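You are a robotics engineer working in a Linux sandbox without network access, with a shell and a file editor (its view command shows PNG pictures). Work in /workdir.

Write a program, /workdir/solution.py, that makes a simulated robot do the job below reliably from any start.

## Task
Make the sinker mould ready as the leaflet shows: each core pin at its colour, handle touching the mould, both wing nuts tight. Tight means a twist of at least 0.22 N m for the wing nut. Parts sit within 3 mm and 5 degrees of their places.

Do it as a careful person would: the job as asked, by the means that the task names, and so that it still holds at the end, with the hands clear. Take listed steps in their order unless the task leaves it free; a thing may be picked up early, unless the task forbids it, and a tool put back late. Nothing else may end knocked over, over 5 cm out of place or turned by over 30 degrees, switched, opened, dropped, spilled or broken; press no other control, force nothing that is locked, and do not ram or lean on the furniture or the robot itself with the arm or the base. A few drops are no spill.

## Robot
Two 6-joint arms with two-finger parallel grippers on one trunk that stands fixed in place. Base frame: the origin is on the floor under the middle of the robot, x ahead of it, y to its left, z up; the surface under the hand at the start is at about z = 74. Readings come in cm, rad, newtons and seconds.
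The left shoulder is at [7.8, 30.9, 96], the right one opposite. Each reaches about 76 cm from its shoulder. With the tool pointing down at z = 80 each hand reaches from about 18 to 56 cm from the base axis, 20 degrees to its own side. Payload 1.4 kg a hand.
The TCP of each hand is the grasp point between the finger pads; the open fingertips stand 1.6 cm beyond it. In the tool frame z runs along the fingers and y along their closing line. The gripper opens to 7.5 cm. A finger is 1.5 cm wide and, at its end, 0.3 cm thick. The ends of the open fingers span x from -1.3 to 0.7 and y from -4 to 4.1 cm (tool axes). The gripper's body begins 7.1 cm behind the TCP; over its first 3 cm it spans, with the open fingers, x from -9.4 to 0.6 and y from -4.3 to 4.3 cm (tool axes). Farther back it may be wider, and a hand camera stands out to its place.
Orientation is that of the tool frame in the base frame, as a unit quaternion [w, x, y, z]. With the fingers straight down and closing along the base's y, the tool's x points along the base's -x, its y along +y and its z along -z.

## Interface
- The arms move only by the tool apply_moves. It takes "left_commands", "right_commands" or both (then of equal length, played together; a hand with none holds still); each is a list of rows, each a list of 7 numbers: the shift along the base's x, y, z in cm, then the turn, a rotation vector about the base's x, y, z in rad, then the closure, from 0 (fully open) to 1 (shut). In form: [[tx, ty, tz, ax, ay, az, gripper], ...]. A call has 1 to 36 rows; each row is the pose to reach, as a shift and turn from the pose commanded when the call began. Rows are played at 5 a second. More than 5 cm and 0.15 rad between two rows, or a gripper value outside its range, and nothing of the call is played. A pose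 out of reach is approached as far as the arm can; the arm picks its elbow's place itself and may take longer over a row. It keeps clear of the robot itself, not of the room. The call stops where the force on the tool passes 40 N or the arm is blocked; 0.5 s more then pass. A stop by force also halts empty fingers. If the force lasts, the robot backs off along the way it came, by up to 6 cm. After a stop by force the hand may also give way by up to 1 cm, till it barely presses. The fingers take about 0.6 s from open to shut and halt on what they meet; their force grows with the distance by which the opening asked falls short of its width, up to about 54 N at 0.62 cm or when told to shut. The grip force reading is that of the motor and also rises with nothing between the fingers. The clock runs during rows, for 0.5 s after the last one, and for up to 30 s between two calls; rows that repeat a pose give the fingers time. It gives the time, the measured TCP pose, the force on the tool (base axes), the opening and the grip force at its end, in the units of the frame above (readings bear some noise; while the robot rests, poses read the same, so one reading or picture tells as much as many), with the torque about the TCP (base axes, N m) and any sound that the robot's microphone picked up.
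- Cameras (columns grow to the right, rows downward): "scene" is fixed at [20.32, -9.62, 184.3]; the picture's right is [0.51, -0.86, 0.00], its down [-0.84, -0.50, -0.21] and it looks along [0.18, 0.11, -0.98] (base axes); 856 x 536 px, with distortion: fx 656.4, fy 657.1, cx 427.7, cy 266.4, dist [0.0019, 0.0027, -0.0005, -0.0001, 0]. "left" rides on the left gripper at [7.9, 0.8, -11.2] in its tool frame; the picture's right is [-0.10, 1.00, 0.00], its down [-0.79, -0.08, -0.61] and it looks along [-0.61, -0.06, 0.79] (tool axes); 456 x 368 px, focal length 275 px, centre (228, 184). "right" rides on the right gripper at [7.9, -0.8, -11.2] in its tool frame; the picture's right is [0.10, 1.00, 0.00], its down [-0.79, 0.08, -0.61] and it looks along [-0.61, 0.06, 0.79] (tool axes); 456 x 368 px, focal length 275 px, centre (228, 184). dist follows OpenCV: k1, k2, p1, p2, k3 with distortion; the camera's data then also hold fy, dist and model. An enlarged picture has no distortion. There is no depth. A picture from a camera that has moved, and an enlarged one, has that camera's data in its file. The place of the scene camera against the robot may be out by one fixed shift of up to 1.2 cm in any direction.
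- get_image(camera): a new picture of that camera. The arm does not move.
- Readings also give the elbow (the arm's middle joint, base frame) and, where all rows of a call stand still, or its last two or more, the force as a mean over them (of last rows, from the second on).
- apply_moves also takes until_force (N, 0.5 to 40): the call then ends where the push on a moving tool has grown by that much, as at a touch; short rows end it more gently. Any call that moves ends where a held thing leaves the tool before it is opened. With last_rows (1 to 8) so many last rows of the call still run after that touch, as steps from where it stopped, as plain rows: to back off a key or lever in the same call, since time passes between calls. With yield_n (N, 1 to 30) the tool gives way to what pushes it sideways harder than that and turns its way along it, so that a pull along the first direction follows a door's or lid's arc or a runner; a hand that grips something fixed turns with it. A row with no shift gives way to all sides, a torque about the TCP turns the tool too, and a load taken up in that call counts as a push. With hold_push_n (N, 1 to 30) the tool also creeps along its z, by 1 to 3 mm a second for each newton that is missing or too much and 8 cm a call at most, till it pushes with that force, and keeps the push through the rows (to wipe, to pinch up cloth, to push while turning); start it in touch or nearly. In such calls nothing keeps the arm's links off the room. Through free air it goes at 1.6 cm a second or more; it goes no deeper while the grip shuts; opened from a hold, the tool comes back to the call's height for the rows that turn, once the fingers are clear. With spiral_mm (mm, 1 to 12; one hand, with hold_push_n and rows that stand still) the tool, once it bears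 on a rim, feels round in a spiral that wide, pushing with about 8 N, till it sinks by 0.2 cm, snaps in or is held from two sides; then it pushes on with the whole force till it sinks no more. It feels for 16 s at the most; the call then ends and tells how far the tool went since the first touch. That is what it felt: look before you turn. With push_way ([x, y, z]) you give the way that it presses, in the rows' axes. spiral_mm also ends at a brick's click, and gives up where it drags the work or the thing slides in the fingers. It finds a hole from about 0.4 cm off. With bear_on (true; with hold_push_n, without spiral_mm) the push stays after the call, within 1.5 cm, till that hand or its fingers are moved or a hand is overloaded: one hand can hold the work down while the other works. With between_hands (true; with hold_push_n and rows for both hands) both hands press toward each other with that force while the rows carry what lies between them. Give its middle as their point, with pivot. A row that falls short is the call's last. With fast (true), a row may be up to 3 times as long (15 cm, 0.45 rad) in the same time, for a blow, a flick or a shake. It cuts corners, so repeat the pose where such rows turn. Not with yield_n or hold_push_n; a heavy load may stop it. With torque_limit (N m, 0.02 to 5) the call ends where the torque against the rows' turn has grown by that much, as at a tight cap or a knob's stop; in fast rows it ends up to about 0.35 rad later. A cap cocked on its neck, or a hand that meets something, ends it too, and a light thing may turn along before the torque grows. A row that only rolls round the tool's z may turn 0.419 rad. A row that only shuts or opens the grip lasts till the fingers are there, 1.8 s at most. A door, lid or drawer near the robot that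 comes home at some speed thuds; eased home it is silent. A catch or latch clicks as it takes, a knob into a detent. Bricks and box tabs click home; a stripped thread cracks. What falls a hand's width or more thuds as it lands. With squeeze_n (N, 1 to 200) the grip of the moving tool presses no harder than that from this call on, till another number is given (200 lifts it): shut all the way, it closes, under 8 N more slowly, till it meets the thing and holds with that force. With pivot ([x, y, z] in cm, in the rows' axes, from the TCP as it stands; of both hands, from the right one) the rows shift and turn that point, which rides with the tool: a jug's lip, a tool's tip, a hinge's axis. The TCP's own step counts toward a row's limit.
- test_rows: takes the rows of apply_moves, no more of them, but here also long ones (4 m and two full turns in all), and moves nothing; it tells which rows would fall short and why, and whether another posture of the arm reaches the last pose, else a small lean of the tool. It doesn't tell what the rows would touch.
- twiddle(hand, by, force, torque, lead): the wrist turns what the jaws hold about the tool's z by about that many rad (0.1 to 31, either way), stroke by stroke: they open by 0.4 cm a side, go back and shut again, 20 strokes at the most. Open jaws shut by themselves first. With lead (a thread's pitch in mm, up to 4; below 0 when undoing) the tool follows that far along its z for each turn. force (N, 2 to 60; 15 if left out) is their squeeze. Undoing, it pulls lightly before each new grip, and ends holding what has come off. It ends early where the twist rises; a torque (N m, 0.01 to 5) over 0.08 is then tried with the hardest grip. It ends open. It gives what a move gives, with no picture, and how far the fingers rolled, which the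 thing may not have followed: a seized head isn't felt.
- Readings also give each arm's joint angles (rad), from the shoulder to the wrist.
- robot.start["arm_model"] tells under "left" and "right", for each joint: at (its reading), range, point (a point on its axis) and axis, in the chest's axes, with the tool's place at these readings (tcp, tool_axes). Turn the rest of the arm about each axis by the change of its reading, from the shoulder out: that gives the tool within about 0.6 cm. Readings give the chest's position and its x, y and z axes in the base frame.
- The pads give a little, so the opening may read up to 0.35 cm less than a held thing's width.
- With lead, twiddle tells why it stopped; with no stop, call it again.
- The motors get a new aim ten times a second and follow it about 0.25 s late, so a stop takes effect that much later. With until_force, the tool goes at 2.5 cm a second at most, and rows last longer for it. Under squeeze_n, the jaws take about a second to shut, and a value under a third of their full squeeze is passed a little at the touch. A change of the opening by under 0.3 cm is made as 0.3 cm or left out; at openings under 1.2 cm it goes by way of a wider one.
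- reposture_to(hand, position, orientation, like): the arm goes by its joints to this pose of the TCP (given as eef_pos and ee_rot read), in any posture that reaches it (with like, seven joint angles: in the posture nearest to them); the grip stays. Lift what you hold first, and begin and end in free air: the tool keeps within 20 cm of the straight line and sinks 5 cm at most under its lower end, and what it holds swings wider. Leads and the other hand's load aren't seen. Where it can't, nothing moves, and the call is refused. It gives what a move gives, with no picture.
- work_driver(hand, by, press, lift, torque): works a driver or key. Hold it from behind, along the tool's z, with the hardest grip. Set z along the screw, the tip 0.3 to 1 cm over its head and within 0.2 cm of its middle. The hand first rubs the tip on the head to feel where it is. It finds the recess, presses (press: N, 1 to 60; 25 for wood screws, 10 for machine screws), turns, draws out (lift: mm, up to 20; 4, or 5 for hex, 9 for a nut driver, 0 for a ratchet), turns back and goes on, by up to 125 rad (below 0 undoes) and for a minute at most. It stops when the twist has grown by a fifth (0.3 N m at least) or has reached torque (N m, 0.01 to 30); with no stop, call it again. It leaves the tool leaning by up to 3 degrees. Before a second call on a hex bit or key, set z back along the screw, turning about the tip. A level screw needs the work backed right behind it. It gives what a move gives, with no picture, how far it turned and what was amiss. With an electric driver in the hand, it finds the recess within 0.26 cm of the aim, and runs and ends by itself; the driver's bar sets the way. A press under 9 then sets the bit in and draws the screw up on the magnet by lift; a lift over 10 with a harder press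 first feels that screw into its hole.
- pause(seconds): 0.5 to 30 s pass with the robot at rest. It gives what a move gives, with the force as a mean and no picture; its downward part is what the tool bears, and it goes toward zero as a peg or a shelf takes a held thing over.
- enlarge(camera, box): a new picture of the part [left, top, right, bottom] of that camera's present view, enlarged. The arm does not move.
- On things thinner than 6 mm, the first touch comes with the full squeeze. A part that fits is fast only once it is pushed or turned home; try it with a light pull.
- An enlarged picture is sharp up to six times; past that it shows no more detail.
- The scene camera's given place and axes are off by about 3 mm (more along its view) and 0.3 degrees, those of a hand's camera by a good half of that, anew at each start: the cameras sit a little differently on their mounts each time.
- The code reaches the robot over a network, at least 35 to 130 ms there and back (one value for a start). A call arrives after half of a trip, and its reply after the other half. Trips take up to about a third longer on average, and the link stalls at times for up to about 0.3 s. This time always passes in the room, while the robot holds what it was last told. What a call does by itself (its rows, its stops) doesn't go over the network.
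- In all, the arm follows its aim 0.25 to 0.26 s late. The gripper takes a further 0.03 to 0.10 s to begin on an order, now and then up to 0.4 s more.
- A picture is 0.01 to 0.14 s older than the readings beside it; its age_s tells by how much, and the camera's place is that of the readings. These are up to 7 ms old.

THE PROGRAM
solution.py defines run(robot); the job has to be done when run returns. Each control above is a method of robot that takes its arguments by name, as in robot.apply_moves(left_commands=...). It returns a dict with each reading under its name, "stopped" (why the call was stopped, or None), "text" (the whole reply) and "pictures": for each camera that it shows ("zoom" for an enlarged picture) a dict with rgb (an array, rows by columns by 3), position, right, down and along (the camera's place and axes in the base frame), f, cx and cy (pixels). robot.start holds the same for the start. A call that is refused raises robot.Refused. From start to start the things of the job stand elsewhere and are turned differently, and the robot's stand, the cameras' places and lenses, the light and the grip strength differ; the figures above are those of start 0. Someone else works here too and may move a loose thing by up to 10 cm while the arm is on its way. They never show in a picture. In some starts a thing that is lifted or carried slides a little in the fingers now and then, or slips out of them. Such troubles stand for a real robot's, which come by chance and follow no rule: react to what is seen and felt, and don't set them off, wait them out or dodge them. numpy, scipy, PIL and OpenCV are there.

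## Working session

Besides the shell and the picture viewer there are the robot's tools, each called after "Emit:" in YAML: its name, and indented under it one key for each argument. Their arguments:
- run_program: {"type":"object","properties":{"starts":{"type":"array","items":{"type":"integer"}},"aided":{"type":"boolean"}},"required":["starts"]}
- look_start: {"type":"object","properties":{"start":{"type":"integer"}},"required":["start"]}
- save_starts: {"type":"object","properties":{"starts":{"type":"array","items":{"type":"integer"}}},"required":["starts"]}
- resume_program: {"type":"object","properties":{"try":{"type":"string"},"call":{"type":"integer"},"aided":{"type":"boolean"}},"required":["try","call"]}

Start 0 reads:
time_s: 0.0
left_eef_pos: [27.56, 44.1, 100.68]
left_ee_rot: [-0.008, -0.004, 1.0, 0.004]
left_force: [0.0, 1.2, 0.5]
left_wrist_torque: [0.02, 0.06, 0.02]
left_gripper_width: 7.49
left_gripper_force: 0.1
left_joint angles: [-0.492, 0.103, 0.0, 1.613, 1.436, 1.585, -0.482]
left_elbow: [10.19, 32.21, 122.29]
right_eef_pos: [29.69, -15.04, 100.49]
right_ee_rot: [-0.002, -0.005, 1.0, 0.007]
right_force: [-0.4, -0.8, 0.5]
right_wrist_torque: [0.04, -0.05, 0.01]
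right_gripper_width: 7.49
right_gripper_force: 0.1
right_joint angles: [0.483, 0.178, 0.0, 1.532, 1.428, 1.557, 0.471]
right_elbow: [11.89, -26.89, 122.03]
chest position: [0.0, 0.02, 96.0]
chest axes: [[1.0, 0.0, 0.0], [0.0, 1.0, 0.0], [0.0, 0.0, 1.0]]
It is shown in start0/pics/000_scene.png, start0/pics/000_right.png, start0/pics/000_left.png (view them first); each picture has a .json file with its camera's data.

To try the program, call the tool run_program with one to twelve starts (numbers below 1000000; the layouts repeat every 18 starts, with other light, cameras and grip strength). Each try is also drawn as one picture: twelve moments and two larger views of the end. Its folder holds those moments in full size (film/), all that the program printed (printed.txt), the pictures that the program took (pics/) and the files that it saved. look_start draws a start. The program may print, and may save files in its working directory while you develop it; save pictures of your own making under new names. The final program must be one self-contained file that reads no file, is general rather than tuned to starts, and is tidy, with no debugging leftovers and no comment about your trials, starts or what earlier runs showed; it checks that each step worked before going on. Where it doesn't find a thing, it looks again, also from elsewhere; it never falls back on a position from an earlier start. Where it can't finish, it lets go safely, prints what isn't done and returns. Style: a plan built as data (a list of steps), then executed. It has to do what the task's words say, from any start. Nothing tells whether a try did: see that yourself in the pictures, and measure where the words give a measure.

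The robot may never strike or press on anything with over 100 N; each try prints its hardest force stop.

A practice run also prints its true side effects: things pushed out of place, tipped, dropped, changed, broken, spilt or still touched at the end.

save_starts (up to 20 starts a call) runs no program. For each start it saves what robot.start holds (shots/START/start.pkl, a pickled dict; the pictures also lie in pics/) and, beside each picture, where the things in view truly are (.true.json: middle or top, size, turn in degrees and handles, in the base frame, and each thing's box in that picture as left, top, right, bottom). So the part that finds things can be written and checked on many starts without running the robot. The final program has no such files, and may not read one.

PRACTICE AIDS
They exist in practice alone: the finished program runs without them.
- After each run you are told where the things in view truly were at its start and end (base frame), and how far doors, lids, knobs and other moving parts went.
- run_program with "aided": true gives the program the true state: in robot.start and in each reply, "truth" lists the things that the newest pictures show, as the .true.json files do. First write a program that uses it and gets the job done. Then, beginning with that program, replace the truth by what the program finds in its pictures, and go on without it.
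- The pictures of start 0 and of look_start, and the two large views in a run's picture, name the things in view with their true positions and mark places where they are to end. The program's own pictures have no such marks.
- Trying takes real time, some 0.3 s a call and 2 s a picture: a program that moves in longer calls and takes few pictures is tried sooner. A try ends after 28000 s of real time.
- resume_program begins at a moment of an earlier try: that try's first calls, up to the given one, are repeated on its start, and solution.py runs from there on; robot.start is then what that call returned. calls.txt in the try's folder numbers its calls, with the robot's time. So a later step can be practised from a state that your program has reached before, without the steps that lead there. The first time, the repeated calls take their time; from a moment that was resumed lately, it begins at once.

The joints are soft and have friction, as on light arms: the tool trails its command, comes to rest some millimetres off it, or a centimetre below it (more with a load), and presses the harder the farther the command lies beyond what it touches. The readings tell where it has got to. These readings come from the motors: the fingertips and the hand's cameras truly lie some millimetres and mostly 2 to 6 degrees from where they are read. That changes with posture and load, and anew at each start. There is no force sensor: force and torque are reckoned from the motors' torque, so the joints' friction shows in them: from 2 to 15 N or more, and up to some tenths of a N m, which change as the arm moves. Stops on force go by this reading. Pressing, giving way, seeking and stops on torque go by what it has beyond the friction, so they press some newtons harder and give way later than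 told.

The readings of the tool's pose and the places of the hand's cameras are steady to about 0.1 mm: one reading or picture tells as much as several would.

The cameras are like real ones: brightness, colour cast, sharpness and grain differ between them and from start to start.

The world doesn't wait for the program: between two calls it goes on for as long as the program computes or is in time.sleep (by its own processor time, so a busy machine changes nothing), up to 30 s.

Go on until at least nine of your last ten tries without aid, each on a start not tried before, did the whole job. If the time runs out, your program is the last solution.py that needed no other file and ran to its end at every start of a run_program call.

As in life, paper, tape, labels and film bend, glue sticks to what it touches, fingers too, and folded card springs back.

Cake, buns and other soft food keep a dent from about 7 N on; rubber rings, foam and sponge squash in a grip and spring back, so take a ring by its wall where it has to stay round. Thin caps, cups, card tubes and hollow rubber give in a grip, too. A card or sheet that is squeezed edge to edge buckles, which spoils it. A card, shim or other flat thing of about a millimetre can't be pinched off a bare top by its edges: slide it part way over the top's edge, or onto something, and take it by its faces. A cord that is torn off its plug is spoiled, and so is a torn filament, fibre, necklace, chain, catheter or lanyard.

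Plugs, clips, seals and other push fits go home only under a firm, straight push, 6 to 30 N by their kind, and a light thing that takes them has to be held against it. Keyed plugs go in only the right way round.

```bash
cd /workdir; ls -laR . | head -50; cat start0/pics/*.json; nproc; free -g; python3 -c "import cv2, scipy, numpy; print(cv2.__version__, scipy.__version__, numpy.__version__)"
```

```text
.:
total 16
drwxr-xr-x  4 agent agent 4096 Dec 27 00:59 .
drwxr-xr-x 22 root  root  4096 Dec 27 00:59 ..
drwxr-xr-x  2 agent agent 4096 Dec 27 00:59 pics
drwxr-xr-x  3 agent agent 4096 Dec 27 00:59 start0

./pics:
total 8
drwxr-xr-x 2 agent agent 4096 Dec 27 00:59 .
drwxr-xr-x 4 agent agent 4096 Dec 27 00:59 ..

./start0:
total 12
drwxr-xr-x 3 agent agent 4096 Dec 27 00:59 .
drwxr-xr-x 4 agent agent 4096 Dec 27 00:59 ..
drwxr-xr-x 2 agent agent 4096 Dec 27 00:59 pics

./start0/pics:
total 1044
drwxr-xr-x 2 agent agent   4096 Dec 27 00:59 .
drwxr-xr-x 3 agent agent   4096 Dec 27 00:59 ..
-rw-r--r-- 1 agent agent    195 Jan  1  1970 000_left.json
-rw-r--r-- 1 agent agent 214016 Jan  1  1970 000_left.png
-rw-r--r-- 1 agent agent    193 Jan  1  1970 000_right.json
-rw-r--r-- 1 agent agent 222913 Jan  1  1970 000_right.png
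-rw-r--r-- 1 agent agent    273 Jan  1  1970 000_scene.json
-rw-r--r-- 1 agent agent 602322 Jan  1  1970 000_scene.png
{"position": [19.8, 44.79, 112.2], "right": [0.0892, 0.9961, 0.0032], "down": [0.7968, -0.0732, 0.5997], "along": [0.5976, -0.0509, -0.8001], "f": 274.9, "cx": 228.0, "cy": 184.0, "age_s": 0.083}{"position": [21.97, -16.1, 111.84], "right": [-0.1076, 0.9941, 0.0121], "down": [0.7886, 0.078, 0.61], "along": [0.6054, 0.0752, -0.7924], "f": 274.9, "cx": 228.0, "cy": 184.0, "age_s": 0.075}{"position": [20.32, -9.62, 184.3], "right": [0.508, -0.8614, 0.0], "down": [-0.8422, -0.4967, -0.2097], "along": [0.1807, 0.1065, -0.9778], "f": 656.4, "cx": 427.7, "cy": 266.4, "fy": 657.1, "dist": [0.0019, 0.0027, -0.0005, -0.0001, 0], "model": "radial", "age_s": 0.076}2
               total        used        free      shared  buff/cache   available
Mem:               3           0           3           0           0           3
Swap:              0           0           0
4.12.0 1.16.1 2.3.5
```

View /workdir/start0/pics/000_scene.png

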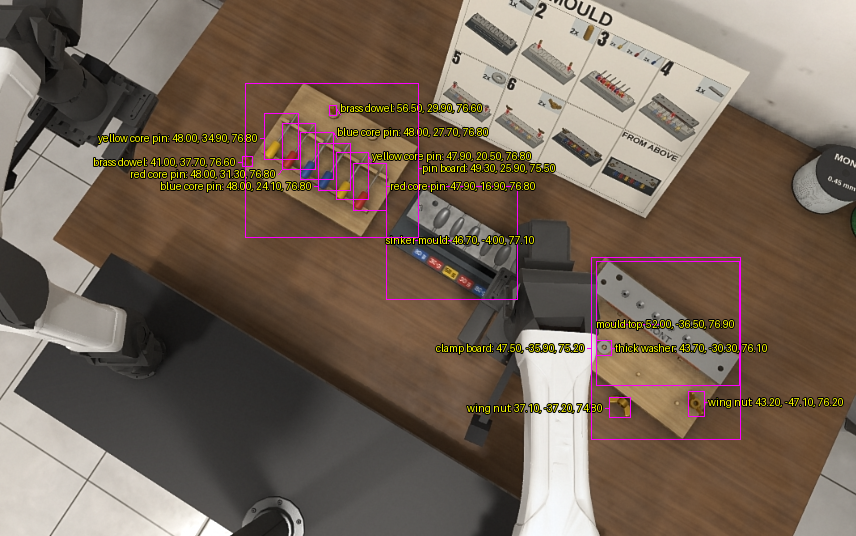

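View /workdir/start0/pics/000_right.png

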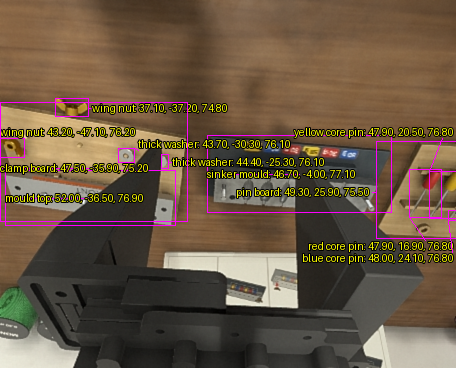

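View /workdir/start0/pics/000_left.png

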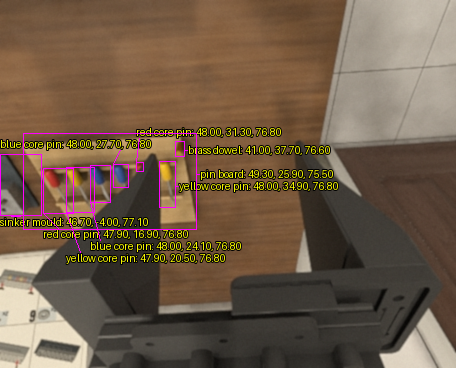

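Emit:
save_starts:
  starts: [0,1,2,3,4,5,6,7,8,9,10,11,12,13,14,15,16,17]

```text
shots/0: start.pkl, pics/000_scene.true.json, pics/000_right.true.json, pics/000_left.true.json
shots/1: start.pkl, pics/000_scene.true.json, pics/000_right.true.json, pics/000_left.true.json
shots/2: start.pkl, pics/000_scene.true.json, pics/000_right.true.json, pics/000_left.true.json
shots/3: start.pkl, pics/000_scene.true.json, pics/000_right.true.json, pics/000_left.true.json
shots/4: start.pkl, pics/000_scene.true.json, pics/000_right.true.json, pics/000_left.true.json
shots/5: start.pkl, pics/000_scene.true.json, pics/000_right.true.json, pics/000_left.true.json
shots/6: start.pkl, pics/000_scene.true.json, pics/000_right.true.json, pics/000_left.true.json
shots/7: start.pkl, pics/000_scene.true.json, pics/000_right.true.json, pics/000_left.true.json
shots/8: start.pkl, pics/000_scene.true.json, pics/000_right.true.json, pics/000_left.true.json
shots/9: start.pkl, pics/000_scene.true.json, pics/000_right.true.json, pics/000_left.true.json
shots/10: start.pkl, pics/000_scene.true.json, pics/000_right.true.json, pics/000_left.true.json
shots/11: start.pkl, pics/000_scene.true.json, pics/000_right.true.json, pics/000_left.true.json
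shots/12: start.pkl, pics/000_scene.true.json, pics/000_right.true.json, pics/000_left.true.json
shots/13: start.pkl, pics/000_scene.true.json, pics/000_right.true.json, pics/000_left.true.json
shots/14: start.pkl, pics/000_scene.true.json, pics/000_right.true.json, pics/000_left.true.json
shots/15: start.pkl, pics/000_scene.true.json, pics/000_right.true.json, pics/000_left.true.json
shots/16: start.pkl, pics/000_scene.true.json, pics/000_right.true.json, pics/000_left.true.json
shots/17: start.pkl, pics/000_scene.true.json, pics/000_right.true.json, pics/000_left.true.json
```

```bash
cd /workdir; cat > solution.py <<'E'
import numpy as np
def run(robot):
    print(robot.start.keys())
    for k,v in robot.start.items():
        if k not in ('pictures',): print(k, v)
    print([m for m in dir(robot) if not m.startswith('_')])
    r=robot.apply_moves(right_commands=[[-0.5*i,-2.5*i,0.5*i,0,0,0,0] for i in range(1,13)])
    print(r['text'])
    print(r.keys(), r['pictures'].keys())
    r=robot.get_image(camera='scene')
    print(r['text'])
    for box in ([430,0,760,220],[430,0,600,110],[580,20,750,130],[430,50,600,160],[540,110,710,220],[380,180,560,310],[240,80,420,240],[580,250,760,440]):
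        r=robot.enlarge(camera='scene',box=box)
        print(r['text'], {k:(v if k!='rgb' else v.shape) for k,v in r['pictures']['zoom'].items()})
E
```

```text
(no output)
```

Emit:
run_program:
  starts: [0]
  aided: true

```text
start 0: the program ran to its end; ended at 3 s after 10 calls; force stops 0; side effects: none; picture: runs/002_start0/film.png
truly, at the start (base frame, cm): sinker mould middle [46.7, -4.0, 77.1], turned -92.0 degrees; blue core pin middle [48.0, 27.7, 76.8], turned -90.0 degrees; red core pin middle [48.0, 31.3, 76.8], turned -90.0 degrees; yellow core pin middle [48.0, 34.9, 76.8], turned -90.0 degrees; red core pin middle [47.9, 16.9, 76.8], turned -90.0 degrees; blue core pin middle [48.0, 24.1, 76.8], turned -90.0 degrees; yellow core pin middle [47.9, 20.5, 76.8], turned -90.0 degrees; brass dowel middle [56.5, 29.9, 76.6], turned 90.0 degrees; brass dowel middle [41.0, 37.7, 76.6], turned 139.0 degrees; mould top middle [52.0, -36.5, 76.9], turned -98.0 degrees; thick washer middle [44.4, -25.3, 76.1], turned 82.0 degrees; thick washer middle [43.7, -30.3, 76.1], turned 82.0 degrees; wing nut middle [37.1, -37.2, 74.8], turned 77.0 degrees; wing nut middle [43.2, -47.1, 76.2], turned 52.0 degrees; clamp board middle [47.5, -35.9, 75.2], turned -98.0 degrees; pin board middle [49.3, 25.9, 75.5], turned -90.0 degrees
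truly, at the end (base frame, cm): sinker mould middle [46.7, -4.0, 77.1], turned -92.0 degrees; blue core pin middle [48.0, 27.7, 76.8], turned -90.0 degrees; red core pin middle [48.0, 31.3, 76.8], turned -90.0 degrees; yellow core pin middle [48.0, 34.9, 76.8], turned -90.0 degrees; red core pin middle [47.9, 16.9, 76.8], turned -90.0 degrees; blue core pin middle [48.0, 24.1, 76.8], turned -90.0 degrees; yellow core pin middle [47.9, 20.5, 76.8], turned -90.0 degrees; brass dowel middle [56.5, 29.9, 76.6], turned 90.0 degrees; brass dowel middle [41.0, 37.7, 76.6], turned 139.0 degrees; mould top middle [52.0, -36.5, 76.9], turned -98.0 degrees; thick washer middle [44.4, -25.3, 76.1], turned 82.0 degrees; thick washer middle [43.7, -30.3, 76.1], turned 82.0 degrees; wing nut middle [37.1, -37.2, 74.8], turned 77.0 degrees; wing nut middle [43.2, -47.1, 76.2], turned 52.0 degrees; clamp board middle [47.5, -35.9, 75.2], turned -98.0 degrees; pin board middle [49.3, 25.9, 75.5], turned -90.0 degrees
, 'chest position', 'chest axes', 'truth', 'pictures']) dict_keys([])
taken
2.44 times; it has an f, cx and cy of its own {'position': array([ 20.32,  -9.62, 184.3 ]), 'right': array([ 0.508 , -0.8614,  0.    ]), 'down': array([-0.8422, -0.4967, -0.2097]), 'along': array([ 0.1807,  0.1065, -0.9778]), 'f': 1603.3, 'cx': 19.5, 'cy': 649.3, 'age_s': 0.078, 'rgb': (537, 856, 3)}
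4.89 times; it has an f, cx and cy of its own {'position': array([ 20.32,  -9.62, 184.3 ]), 'right': array([ 0.508 , -0.8614,  0.    ]), 'down': array([-0.8422, -0.4967, -0.2097]), 'along': array([ 0.1807,  0.1065, -0.9778]), 'f': 3209.0, 'cx': 1.3, 'cy': 1299.7, 'age_s': 0.101, 'rgb': (537, 856, 3)}
4.89 times; it has an f, cx and cy of its own {'position': array([ 20.32,  -9.62, 184.3 ]), 'right': array([ 0.508 , -0.8614,  0.    ]), 'down': array([-0.8422, -0.4967, -0.2097]), 'along': array([ 0.1807,  0.1065, -0.9778]), 'f': 3206.7, 'cx': -730.3, 'cy': 1200.9, 'age_s': 0.092, 'rgb': (537, 856, 3)}
4.89 times; it has an f, cx and cy of its own {'position': array([ 20.32,  -9.62, 184.3 ]), 'right': array([ 0.508 , -0.8614,  0.    ]), 'down': array([-0.8422, -0.4967, -0.2097]), 'along': array([ 0.1807,  0.1065, -0.9778]), 'f': 3209.0, 'cx': 1.3, 'cy': 1055.7, 'age_s': 0.095, 'rgb': (537, 856, 3)}
4.89 times; it has an f, cx and cy of its own {'position': array([ 20.32,  -9.62, 184.3 ]), 'right': array([ 0.508 , -0.8614,  0.    ]), 'down': array([-0.8422, -0.4967, -0.2097]), 'along': array([ 0.1807,  0.1065, -0.9778]), 'f': 3206.7, 'cx': -535.6, 'cy': 762.6, 'age_s': 0.075, 'rgb': (537, 856, 3)}
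4.13 times; it has an f, cx and cy of its own {'position': array([ 20.32,  -9.62, 184.3 ]), 'right': array([ 0.508 , -0.8614,  0.    ]), 'down': array([-0.8422, -0.4967, -0.2097]), 'along': array([ 0.1807,  0.1065, -0.9778]), 'f': 2713.8, 'cx': 253.1, 'cy': 356.5, 'age_s': 0.089, 'rgb': (537, 856, 3)}
3.36 times; it has an f, cx and cy of its own {'position': array([ 20.32,  -9.62, 184.3 ]), 'right': array([ 0.508 , -0.8614,  0.    ]), 'down': array([-0.8422, -0.4967, -0.2097]), 'along': array([ 0.1807,  0.1065, -0.9778]), 'f': 2204.8, 'cx': 755.8, 'cy': 625.0, 'age_s': 0.092, 'rgb': (537, 856, 3)}
2.83 times; it has an f, cx and cy of its own {'position': array([ 20.32,  -9.62, 184.3 ]), 'right': array([ 0.508 , -0.8614,  0.    ]), 'down': array([-0.8422, -0.4967, -0.2097]), 'along': array([ 0.1807,  0.1065, -0.9778]), 'f': 1855.0, 'cx': -256.6, 'cy': 46.2, 'age_s': 0.083, 'rgb': (537, 856, 3)}
```

```bash
cd /workdir; ls -R runs/002_start0; cat runs/002_start0/printed.txt | cut -c1-2500; cat runs/002_start0/calls.txt; cat shots/0/pics/000_scene.true.json
```

```text
runs/002_start0:
calls.txt
film
film.png
pics
printed.txt
solution.py

runs/002_start0/film:
00_0s.png
01_0s.png
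02_0s.png
03_2s.png
04_2s.png
05_2s.png
06_2s.png
07_2s.png
08_2s.png
09_3s.png
10_3s.png
11_3s.png

runs/002_start0/pics:
000_left.json
000_left.png
000_right.json
000_right.png
000_scene.json
000_scene.png
002_scene.json
002_scene.png
003_zoom.json
003_zoom.png
004_zoom.json
004_zoom.png
005_zoom.json
005_zoom.png
006_zoom.json
006_zoom.png
007_zoom.json
007_zoom.png
008_zoom.json
008_zoom.png
009_zoom.json
009_zoom.png
010_zoom.json
010_zoom.png
dict_keys(['stopped', 'text', 'time_s', 'left_eef_pos', 'left_ee_rot', 'left_force', 'left_wrist_torque', 'left_gripper_width', 'left_gripper_force', 'left_joint angles', 'left_elbow', 'right_eef_pos', 'right_ee_rot', 'right_force', 'right_wrist_torque', 'right_gripper_width', 'right_gripper_force', 'right_joint angles', 'right_elbow', 'chest position', 'chest axes', 'truth', 'pictures', 'arm_model'])
stopped None
text time_s: 0.0
left_eef_pos: [27.56, 44.1, 100.68]
left_ee_rot: [-0.008, -0.004, 1.0, 0.004]
left_force: [0.0, 1.2, 0.5]
left_wrist_torque: [0.02, 0.06, 0.02]
left_gripper_width: 7.49
left_gripper_force: 0.1
left_joint angles: [-0.492, 0.103, 0.0, 1.613, 1.436, 1.585, -0.482]
left_elbow: [10.19, 32.21, 122.29]
right_eef_pos: [29.69, -15.04, 100.49]
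right_ee_rot: [-0.002, -0.005, 1.0, 0.007]
right_force: [-0.4, -0.8, 0.5]
right_wrist_torque: [0.04, -0.05, 0.01]
right_gripper_width: 7.49
right_gripper_force: 0.1
right_joint angles: [0.483, 0.178, 0.0, 1.532, 1.428, 1.557, 0.471]
right_elbow: [11.89, -26.89, 122.03]
chest position: [0.0, 0.02, 96.0]
chest axes: [[1.0, 0.0, 0.0], [0.0, 1.0, 0.0], [0.0, 0.0, 1.0]]
time_s 0.0
left_eef_pos [27.56, 44.1, 100.68]
left_ee_rot [-0.008, -0.004, 1.0, 0.004]
left_force [0.0, 1.2, 0.5]
left_wrist_torque [0.02, 0.06, 0.02]
left_gripper_width 7.49
left_gripper_force 0.1
left_joint angles [-0.492, 0.103, 0.0, 1.613, 1.436, 1.585, -0.482]
left_elbow [10.19, 32.21, 122.29]
right_eef_pos [29.69, -15.04, 100.49]
right_ee_rot [-0.002, -0.005, 1.0, 0.007]
right_force [-0.4, -0.8, 0.5]
right_wrist_torque [0.04, -0.05, 0.01]
right_gripper_width 7.49
right_gripper_force 0.1
right_joint angles [0.483, 0.178, 0.0, 1.532, 1.428, 1.557, 0.471]
right_elbow [11.89, -26.89, 122.03]
chest position [0.0, 0.02, 96.0]
chest axes [[1.0, 0.0, 0.0], [0.0, 1.0, 0.0], [0.0, 0.0, 1.0]]
truth [{'name': 'sinker mould', 'centre': [46.7, -4.0, 77.1], 'size': [28.0, 11.4, 6.3], 'yaw': -92.0, 'tilt': 0, 'foot_top_z': [74.0, 80.3]}, {'name': 'blue core pin', 'centre': [48.0, 27.7, 76.8], 'size': [1.5, 9.4, 1.5], 'yaw': -90.0, 'tilt': 0, 'foot_top_z': [76.0, 77.5]}, {'name': 'red core pin', 'centre': [48.0, 31.3, 76.8], 'size': [1.5, 9.4, 1.5], 'yaw': -90.0, 'tilt': 0, 'foot_top_z': [76.0, 77.5]}, {'name': 'yellow core pin', 'centre': [48.0, 34.9, 76.8], 'size': [1.5, 9.4, 1.5], 'yaw': -90.0, 'tilt': 0, 'foot_top_z': [76.0, 77.5]}, {'name': 'red core pin', 'centre': [47.9, 16.9, 76.8], 'size': [1.5, 9.4, 1.5], 'yaw': -90.0, 'tilt': 0, 'foot_top_z': [76.0, 77.5]}, {'name': 'blue core pin', 'centre': [48.0, 24.1, 76.8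], 'size': [1.5, 9.4, 1.5], 'yaw': -90.0, 'tilt': 0, 'foot_top_z': [76.0, 77.5]}, {'name': 'yellow core pin', 'centre': [47.9, 20.5, 76.8], 'size': [1.5, 9.4, 1.5], 'yaw': -90.0, 'tilt': 0, 'foot_top_z': [76.0, 77.5]}, {'name': 'brass dowel', 'centre': [56.5, 29.9, 76.6], 'size': [1.0, 1.0, 2.8], 'yaw': 90.0, 'tilt': 0, 'foot_top_z': [75.2, 78.0]}, {'name': 'brass dowel', 'centre': [41.0, 37.7, 76.6], 'size': [1.0, 1.0, 2.8], 'yaw': 139.0, 'tilt': 0, 'foot_top_z': [75.2, 78.0]}, {'name': 'mould top', 'centre': [52.0, -36.5, 76.9], 'size': [25.6, 5.6, 1.4], 'yaw': -98.0, 'tilt': 0, 'foot_top_z': [76.2, 77.6]}, {'name': 'thick washer', 'centre': [44.4, -25.3, 76.1], 'size': [2.3, 2.3, 0.4], 'yaw': 82.0, 'tilt': 0, 'foot_top_z': [75.9, 76.3]}, {'name': 'thick washer', 'centre': [43.7, -30.3, 76.1], 'size': [2.3, 2.3, 0.4], 'yaw': 82.0, 'tilt': 0, 'foot_top_z': [75.9, 76.3]}, {'name': 'wing nut', 'centre': [37.1, -37.2, 74.8], 'size': [4.1, 1.7, 1.9], 'yaw': 77.0, 'tilt': 90, 'foot_top_z': [73.6, 76.1]}, {'name': 'wing nut', 'centre': [43.2, -47.1, 76.2], 'size': [4.1, 1.7, 1.9], 'yaw': 52.0, 'tilt': 0, 'foot_top_z': [75.2, 77.1]}, {'name': 'clamp board', 'centre': [47.5, -35.9, 75.2], 'size': [27.0, 17.0, 2.4], 'yaw': -98.0, 'tilt': 0, 'foot_top_z': [74.0, 76.4]}, {'name': 'pin board', 'centre': [49.3, 25.9, 75.5], 'size': [24.0, 19.0, 3.0], 'yaw': -90.0, 'tilt': 0, 'foot_top_z': [74.0, 77.0]}]
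arm_model {'left': {'at': [-0.49148, 0.10297, 0.0, 1.61321, 1.43623, 1.58389, -0.48223], 'range': [[-2.58309, 3.01942], [-1.53589, 2.05949], [0.0, 0.0], [0.03491, 3.05433], [-1.53589, 1.53589], [0.03491, 3.10669], [-2.05949, 2.05949]], 'point': [[6.0, 30.0, -4.09], [7.76, 30.94, 0.0], [7.76, 30.94, 0.0], [10.16, 32.22, 26.26], [32.29, 44.07, 28.65], [35.71, 45.9, 21.21], [32.17, 44.06, 17.72]], 'axis': [[0.0, 0.0, -1.0], [-0.4719, 0.8816, 0.0], [0.0, 0.0, 0.0], [-0.4719, 0.8816, 0.0], [-0.4719, 0.8816, 0.0], [0.8816, 0.4719, -0.0107], [0.0156, -0.0065, 0.9999]], 'slides': [False, False, False, False, False, False, False], 'tcp': [27.56, 44.11, 4.69], 'tool_axes': [[-0.9998, -0.0092, 0.0156], [-0.0091, 0.9999, 0.0067], [-0.0156, 0.0065, -0.9999]]}, 'right': {'at': [0.48293, 0.17872, 0.0, 1.53205, 1.4282, 1.55666, 0.47194], 'range': [[-2.58309, 3.01942], [-1.53589, 2.05949], [0.0, 0.0], [0.03491, 3.05433], [-1.53589, 1.53589], [0.03491, 3.10669], [-2.05949, 2.05949]], 'point': [[6.0, -30.0, -4.09], [7.77, -29.07, 0.0], [7.77, -29.07, 0.0], [11.93, -26.89, 25.98], [34.15, -15.24, 28.5], [37.67, -13.4, 21.11], [34.16, -15.18, 17.57]], 'axis': [[0.0, 0.0, 1.0], [-0.4643, 0.8857, 0.0], [0.0, 0.0, 0.0], [-0.4643, 0.8857, 0.0], [-0.4643, 0.8857, 0.0], [-0.8857, -0.4643, -0.0026], [-0.0042, 0.0137, -0.9999]], 'slides': [False, False, False, False, False, False, False], 'tcp': [29.7, -15.05, 4.49], 'tool_axes': [[-0.9999, -0.011, 0.0041], [-0.0109, 0.9998, 0.0137], [-0.0042, 0.0137, -0.9999]]}}
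['Refused', 'start']
time_s: 2.0
left_eef_pos: [27.56, 44.09, 100.68]
left_ee_rot: [-0.008, -0.004, 1.0, 0.004]
left_force: [-0.2, -0.1, 0.3]
left_wrist_torque: [0.02, 0.05, -0.01]
left_gripper_width: 7.49
left_gripper_force: 0.1
left_joint angles: [-0.492, 0.103, 0.0, 1.613, 1.436, 1.585, -0.482]
left_elbow: [10.19, 32.21, 122.29]
right_eef_pos: [27.44, -29.95, 103.28]
right_ee_rot: [0.004, 0.003, 1.0, 0.003]
right_force: [6.5, 1.3, 3.5]
right_wrist_torque: [-0.03, -0.1, -0.12]
right_gripper_width: 7.49
right_gripper_force: 0.1
right_joint angles: [-0.003, -0.04, 0.0, 1.653, 1.522, 1.566, 0.002]
right_elbow: [6.9, -30.01, 122.39]
right hand out of reach, approached as far as the arm can: row 7 (row 7: joint 4 at its end (1 is at the shoulder); short by 2.7 cm and 0.0 rad)
right joints allow a turn about the tool's z of: [1.047, -1.047]
chest position: [0.0, 0.02, 96.0]
chest axes: [[1.0, 0.0, 0.0], [0.0, 1.0, 0.0], [0.0, 0.0, 1.0]]
dict_keys(['stopped', 'text', 'time_s', 'left_eef_pos', 'left_ee_rot', 'left_force', 'left_wrist_torque', 'left_gripper_width', 'left_gripper_force', 'left_joint angles', 'left_elbow', 'right_eef_pos', 'right_ee_rot', 'right_force', 'right_wrist_torque', 'right_gripper_width', 'right_gripper_force', 'right_joint angles', 'right_elbow', 'right hand out of reach, approached as far as the arm can', "right joints allow a turn about the tool's z of", 'chest position', 'chest axes', 'truth', 'pictures']) dict_keys([])
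taken
2.44 times; it has an f, cx and cy of its own {'position': array([ 20.32,  -9.62, 184.3 ]), 'right': array([ 0.508 , -0.8614,  0.    ]), 'down': array([-0.8422, -0.4967, -0.2097]), 'along': array([ 0.1807,  0.1065, -0.9778]), 'f': 1603.3, 'cx': 19.5, 'cy': 649.3, 'age_s': 0.078, 'rgb': (537, 856, 3)}
4.89 times; it has an f, cx and cy of its own {'position': array([ 20.32,  -9.62, 184.3 ]), 'right': array([ 0.508 , -0.8614,  0.    ]), 'down': array([-0.8422, -0.4967, -0.2097]), 'along': array([ 0.1807,  0.1065, -0.9778]), 'f': 3209.0, 'cx': 1.3, 'cy': 1299.7, 'age_s': 0.101, 'rgb': (537, 856, 3)}
4.89 times; it has an f, cx and cy of its own {'position': array([ 20.32,  -9.62, 184.3 ]), 'right': array([ 0.508 , -0.8614,  0.    ]), 'down': array([-0.8422, -0.4967, -0.2097]), 'along': array([ 0.1807,  0.1065, -0.9778]), 'f': 3206.7, 'cx': -730.3, 'cy': 1200.9, 'age_s': 0.092, 'rgb': (537, 856, 3)}
4.89 times; it has an f, cx and cy of its own {'position': array([ 20.32,  -9.62, 184.3 ]), 'right': array([ 0.508 , -0.8614,  0.    ]), 'down': array([-0.8422, -0.4967, -0.2097]), 'along': array([ 0.1807,  0.1065, -0.9778]), 'f': 3209.0, 'cx': 1.3, 'cy': 1055.7, 'age_s': 0.095, 'rgb': (537, 856, 3)}
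4.89 times; it has an f, cx and cy of its own {'position': array([ 20.32,  -9.62, 184.3 ]), 'right': array([ 0.508 , -0.8614,  0.    ]), 'down': array([-0.8422, -0.4967, -0.2097]), 'along': array([ 0.1807,  0.1065, -0.9778]), 'f': 3206.7, 'cx': -535.6, 'cy': 762.6, 'age_s': 0.075, 'rgb': (537, 856, 3)}
4.13 times; it has an f, cx and cy of its own {'position': array([ 20.32,  -9.62, 184.3 ]), 'right': array([ 0.508 , -0.8614,  0.    ]), 'down': array([-0.8422, -0.4967, -0.2097]), 'along': array([ 0.1807,  0.1065, -0.9778]), 'f': 2713.8, 'cx': 253.1, 'cy': 356.5, 'age_s': 0.089, 'rgb': (537, 856, 3)}
3.36 times; it has an f, cx and cy of its own {'position': array([ 20.32,  -9.62, 184.3 ]), 'right': array([ 0.508 , -0.8614,  0.    ]), 'down': array([-0.8422, -0.4967, -0.2097]), 'along': array([ 0.1807,  0.1065, -0.9778]), 'f': 2204.8, 'cx': 755.8, 'cy': 625.0, 'age_s': 0.092, 'rgb': (537, 856, 3)}
2.83 times; it has an f, cx and cy of its own {'position': array([ 20.32,  -9.62, 184.3 ]), 'right': array([ 0.508 , -0.8614,  0.    ]), 'down': array([-0.8422, -0.4967, -0.2097]), 'along': array([ 0.1807,  0.1065, -0.9778]), 'f': 1855.0, 'cx': -256.6, 'cy': 46.2, 'age_s': 0.083, 'rgb': (537, 856, 3)}
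1 2.0 s apply_moves
2 2.0 s get_image
3 2.1 s enlarge
4 2.2 s enlarge
5 2.3 s enlarge
6 2.4 s enlarge
7 2.5 s enlarge
8 2.5 s enlarge
9 2.6 s enlarge
10 2.7 s enlarge
{"time_s": 0.0, "things": [{"name": "sinker mould", "centre": [46.7, -4.0, 77.1], "size": [28.0, 11.4, 6.3], "yaw": -92.0, "tilt": 0, "foot_top_z": [74.0, 80.3], "box": [386, 186, 517, 299]}, {"name": "blue core pin", "centre": [48.0, 27.7, 76.8], "size": [1.5, 9.4, 1.5], "yaw": -90.0, "tilt": 0, "foot_top_z": [76.0, 77.5], "box": [300, 132, 333, 179]}, {"name": "red core pin", "centre": [48.0, 31.3, 76.8], "size": [1.5, 9.4, 1.5], "yaw": -90.0, "tilt": 0, "foot_top_z": [76.0, 77.5], "box": [282, 123, 315, 169]}, {"name": "yellow core pin", "centre": [48.0, 34.9, 76.8], "size": [1.5, 9.4, 1.5], "yaw": -90.0, "tilt": 0, "foot_top_z": [76.0, 77.5], "box": [264, 113, 298, 159]}, {"name": "red core pin", "centre": [47.9, 16.9, 76.8], "size": [1.5, 9.4, 1.5], "yaw": -90.0, "tilt": 0, "foot_top_z": [76.0, 77.5], "box": [353, 163, 386, 210]}, {"name": "blue core pin", "centre": [48.0, 24.1, 76.8], "size": [1.5, 9.4, 1.5], "yaw": -90.0, "tilt": 0, "foot_top_z": [76.0, 77.5], "box": [318, 143, 350, 190]}, {"name": "yellow core pin", "centre": [47.9, 20.5, 76.8], "size": [1.5, 9.4, 1.5], "yaw": -90.0, "tilt": 0, "foot_top_z": [76.0, 77.5], "box": [336, 152, 368, 199]}, {"name": "brass dowel", "centre": [56.5, 29.9, 76.6], "size": [1.0, 1.0, 2.8], "yaw": 90.0, "tilt": 0, "foot_top_z": [75.2, 78.0], "box": [329, 105, 336, 115]}, {"name": "brass dowel", "centre": [41.0, 37.7, 76.6], "size": [1.0, 1.0, 2.8], "yaw": 139.0, "tilt": 0, "foot_top_z": [75.2, 78.0], "box": [242, 156, 252, 166]}, {"name": "mould top", "centre": [52.0, -36.5, 76.9], "size": [25.6, 5.6, 1.4], "yaw": -98.0, "tilt": 0, "foot_top_z": [76.2, 77.6], "box":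 [596, 261, 739, 385]}, {"name": "thick washer", "centre": [44.4, -25.3, 76.1], "size": [2.3, 2.3, 0.4], "yaw": 82.0, "tilt": 0, "foot_top_z": [75.9, 76.3]}, {"name": "thick washer", "centre": [43.7, -30.3, 76.1], "size": [2.3, 2.3, 0.4], "yaw": 82.0, "tilt": 0, "foot_top_z": [75.9, 76.3], "box": [596, 340, 611, 355]}, {"name": "wing nut", "centre": [37.1, -37.2, 74.8], "size": [4.1, 1.7, 1.9], "yaw": 77.0, "tilt": 90, "foot_top_z": [73.6, 76.1], "box": [609, 397, 630, 417]}, {"name": "wing nut", "centre": [43.2, -47.1, 76.2], "size": [4.1, 1.7, 1.9], "yaw": 52.0, "tilt": 0, "foot_top_z": [75.2, 77.1], "box": [688, 391, 704, 416]}, {"name": "clamp board", "centre": [47.5, -35.9, 75.2], "size": [27.0, 17.0, 2.4], "yaw": -98.0, "tilt": 0, "foot_top_z": [74.0, 76.4], "box": [591, 257, 740, 439]}, {"name": "pin board", "centre": [49.3, 25.9, 75.5], "size": [24.0, 19.0, 3.0], "yaw": -90.0, "tilt": 0, "foot_top_z": [74.0, 77.0], "box": [245, 83, 418, 237]}]}
```

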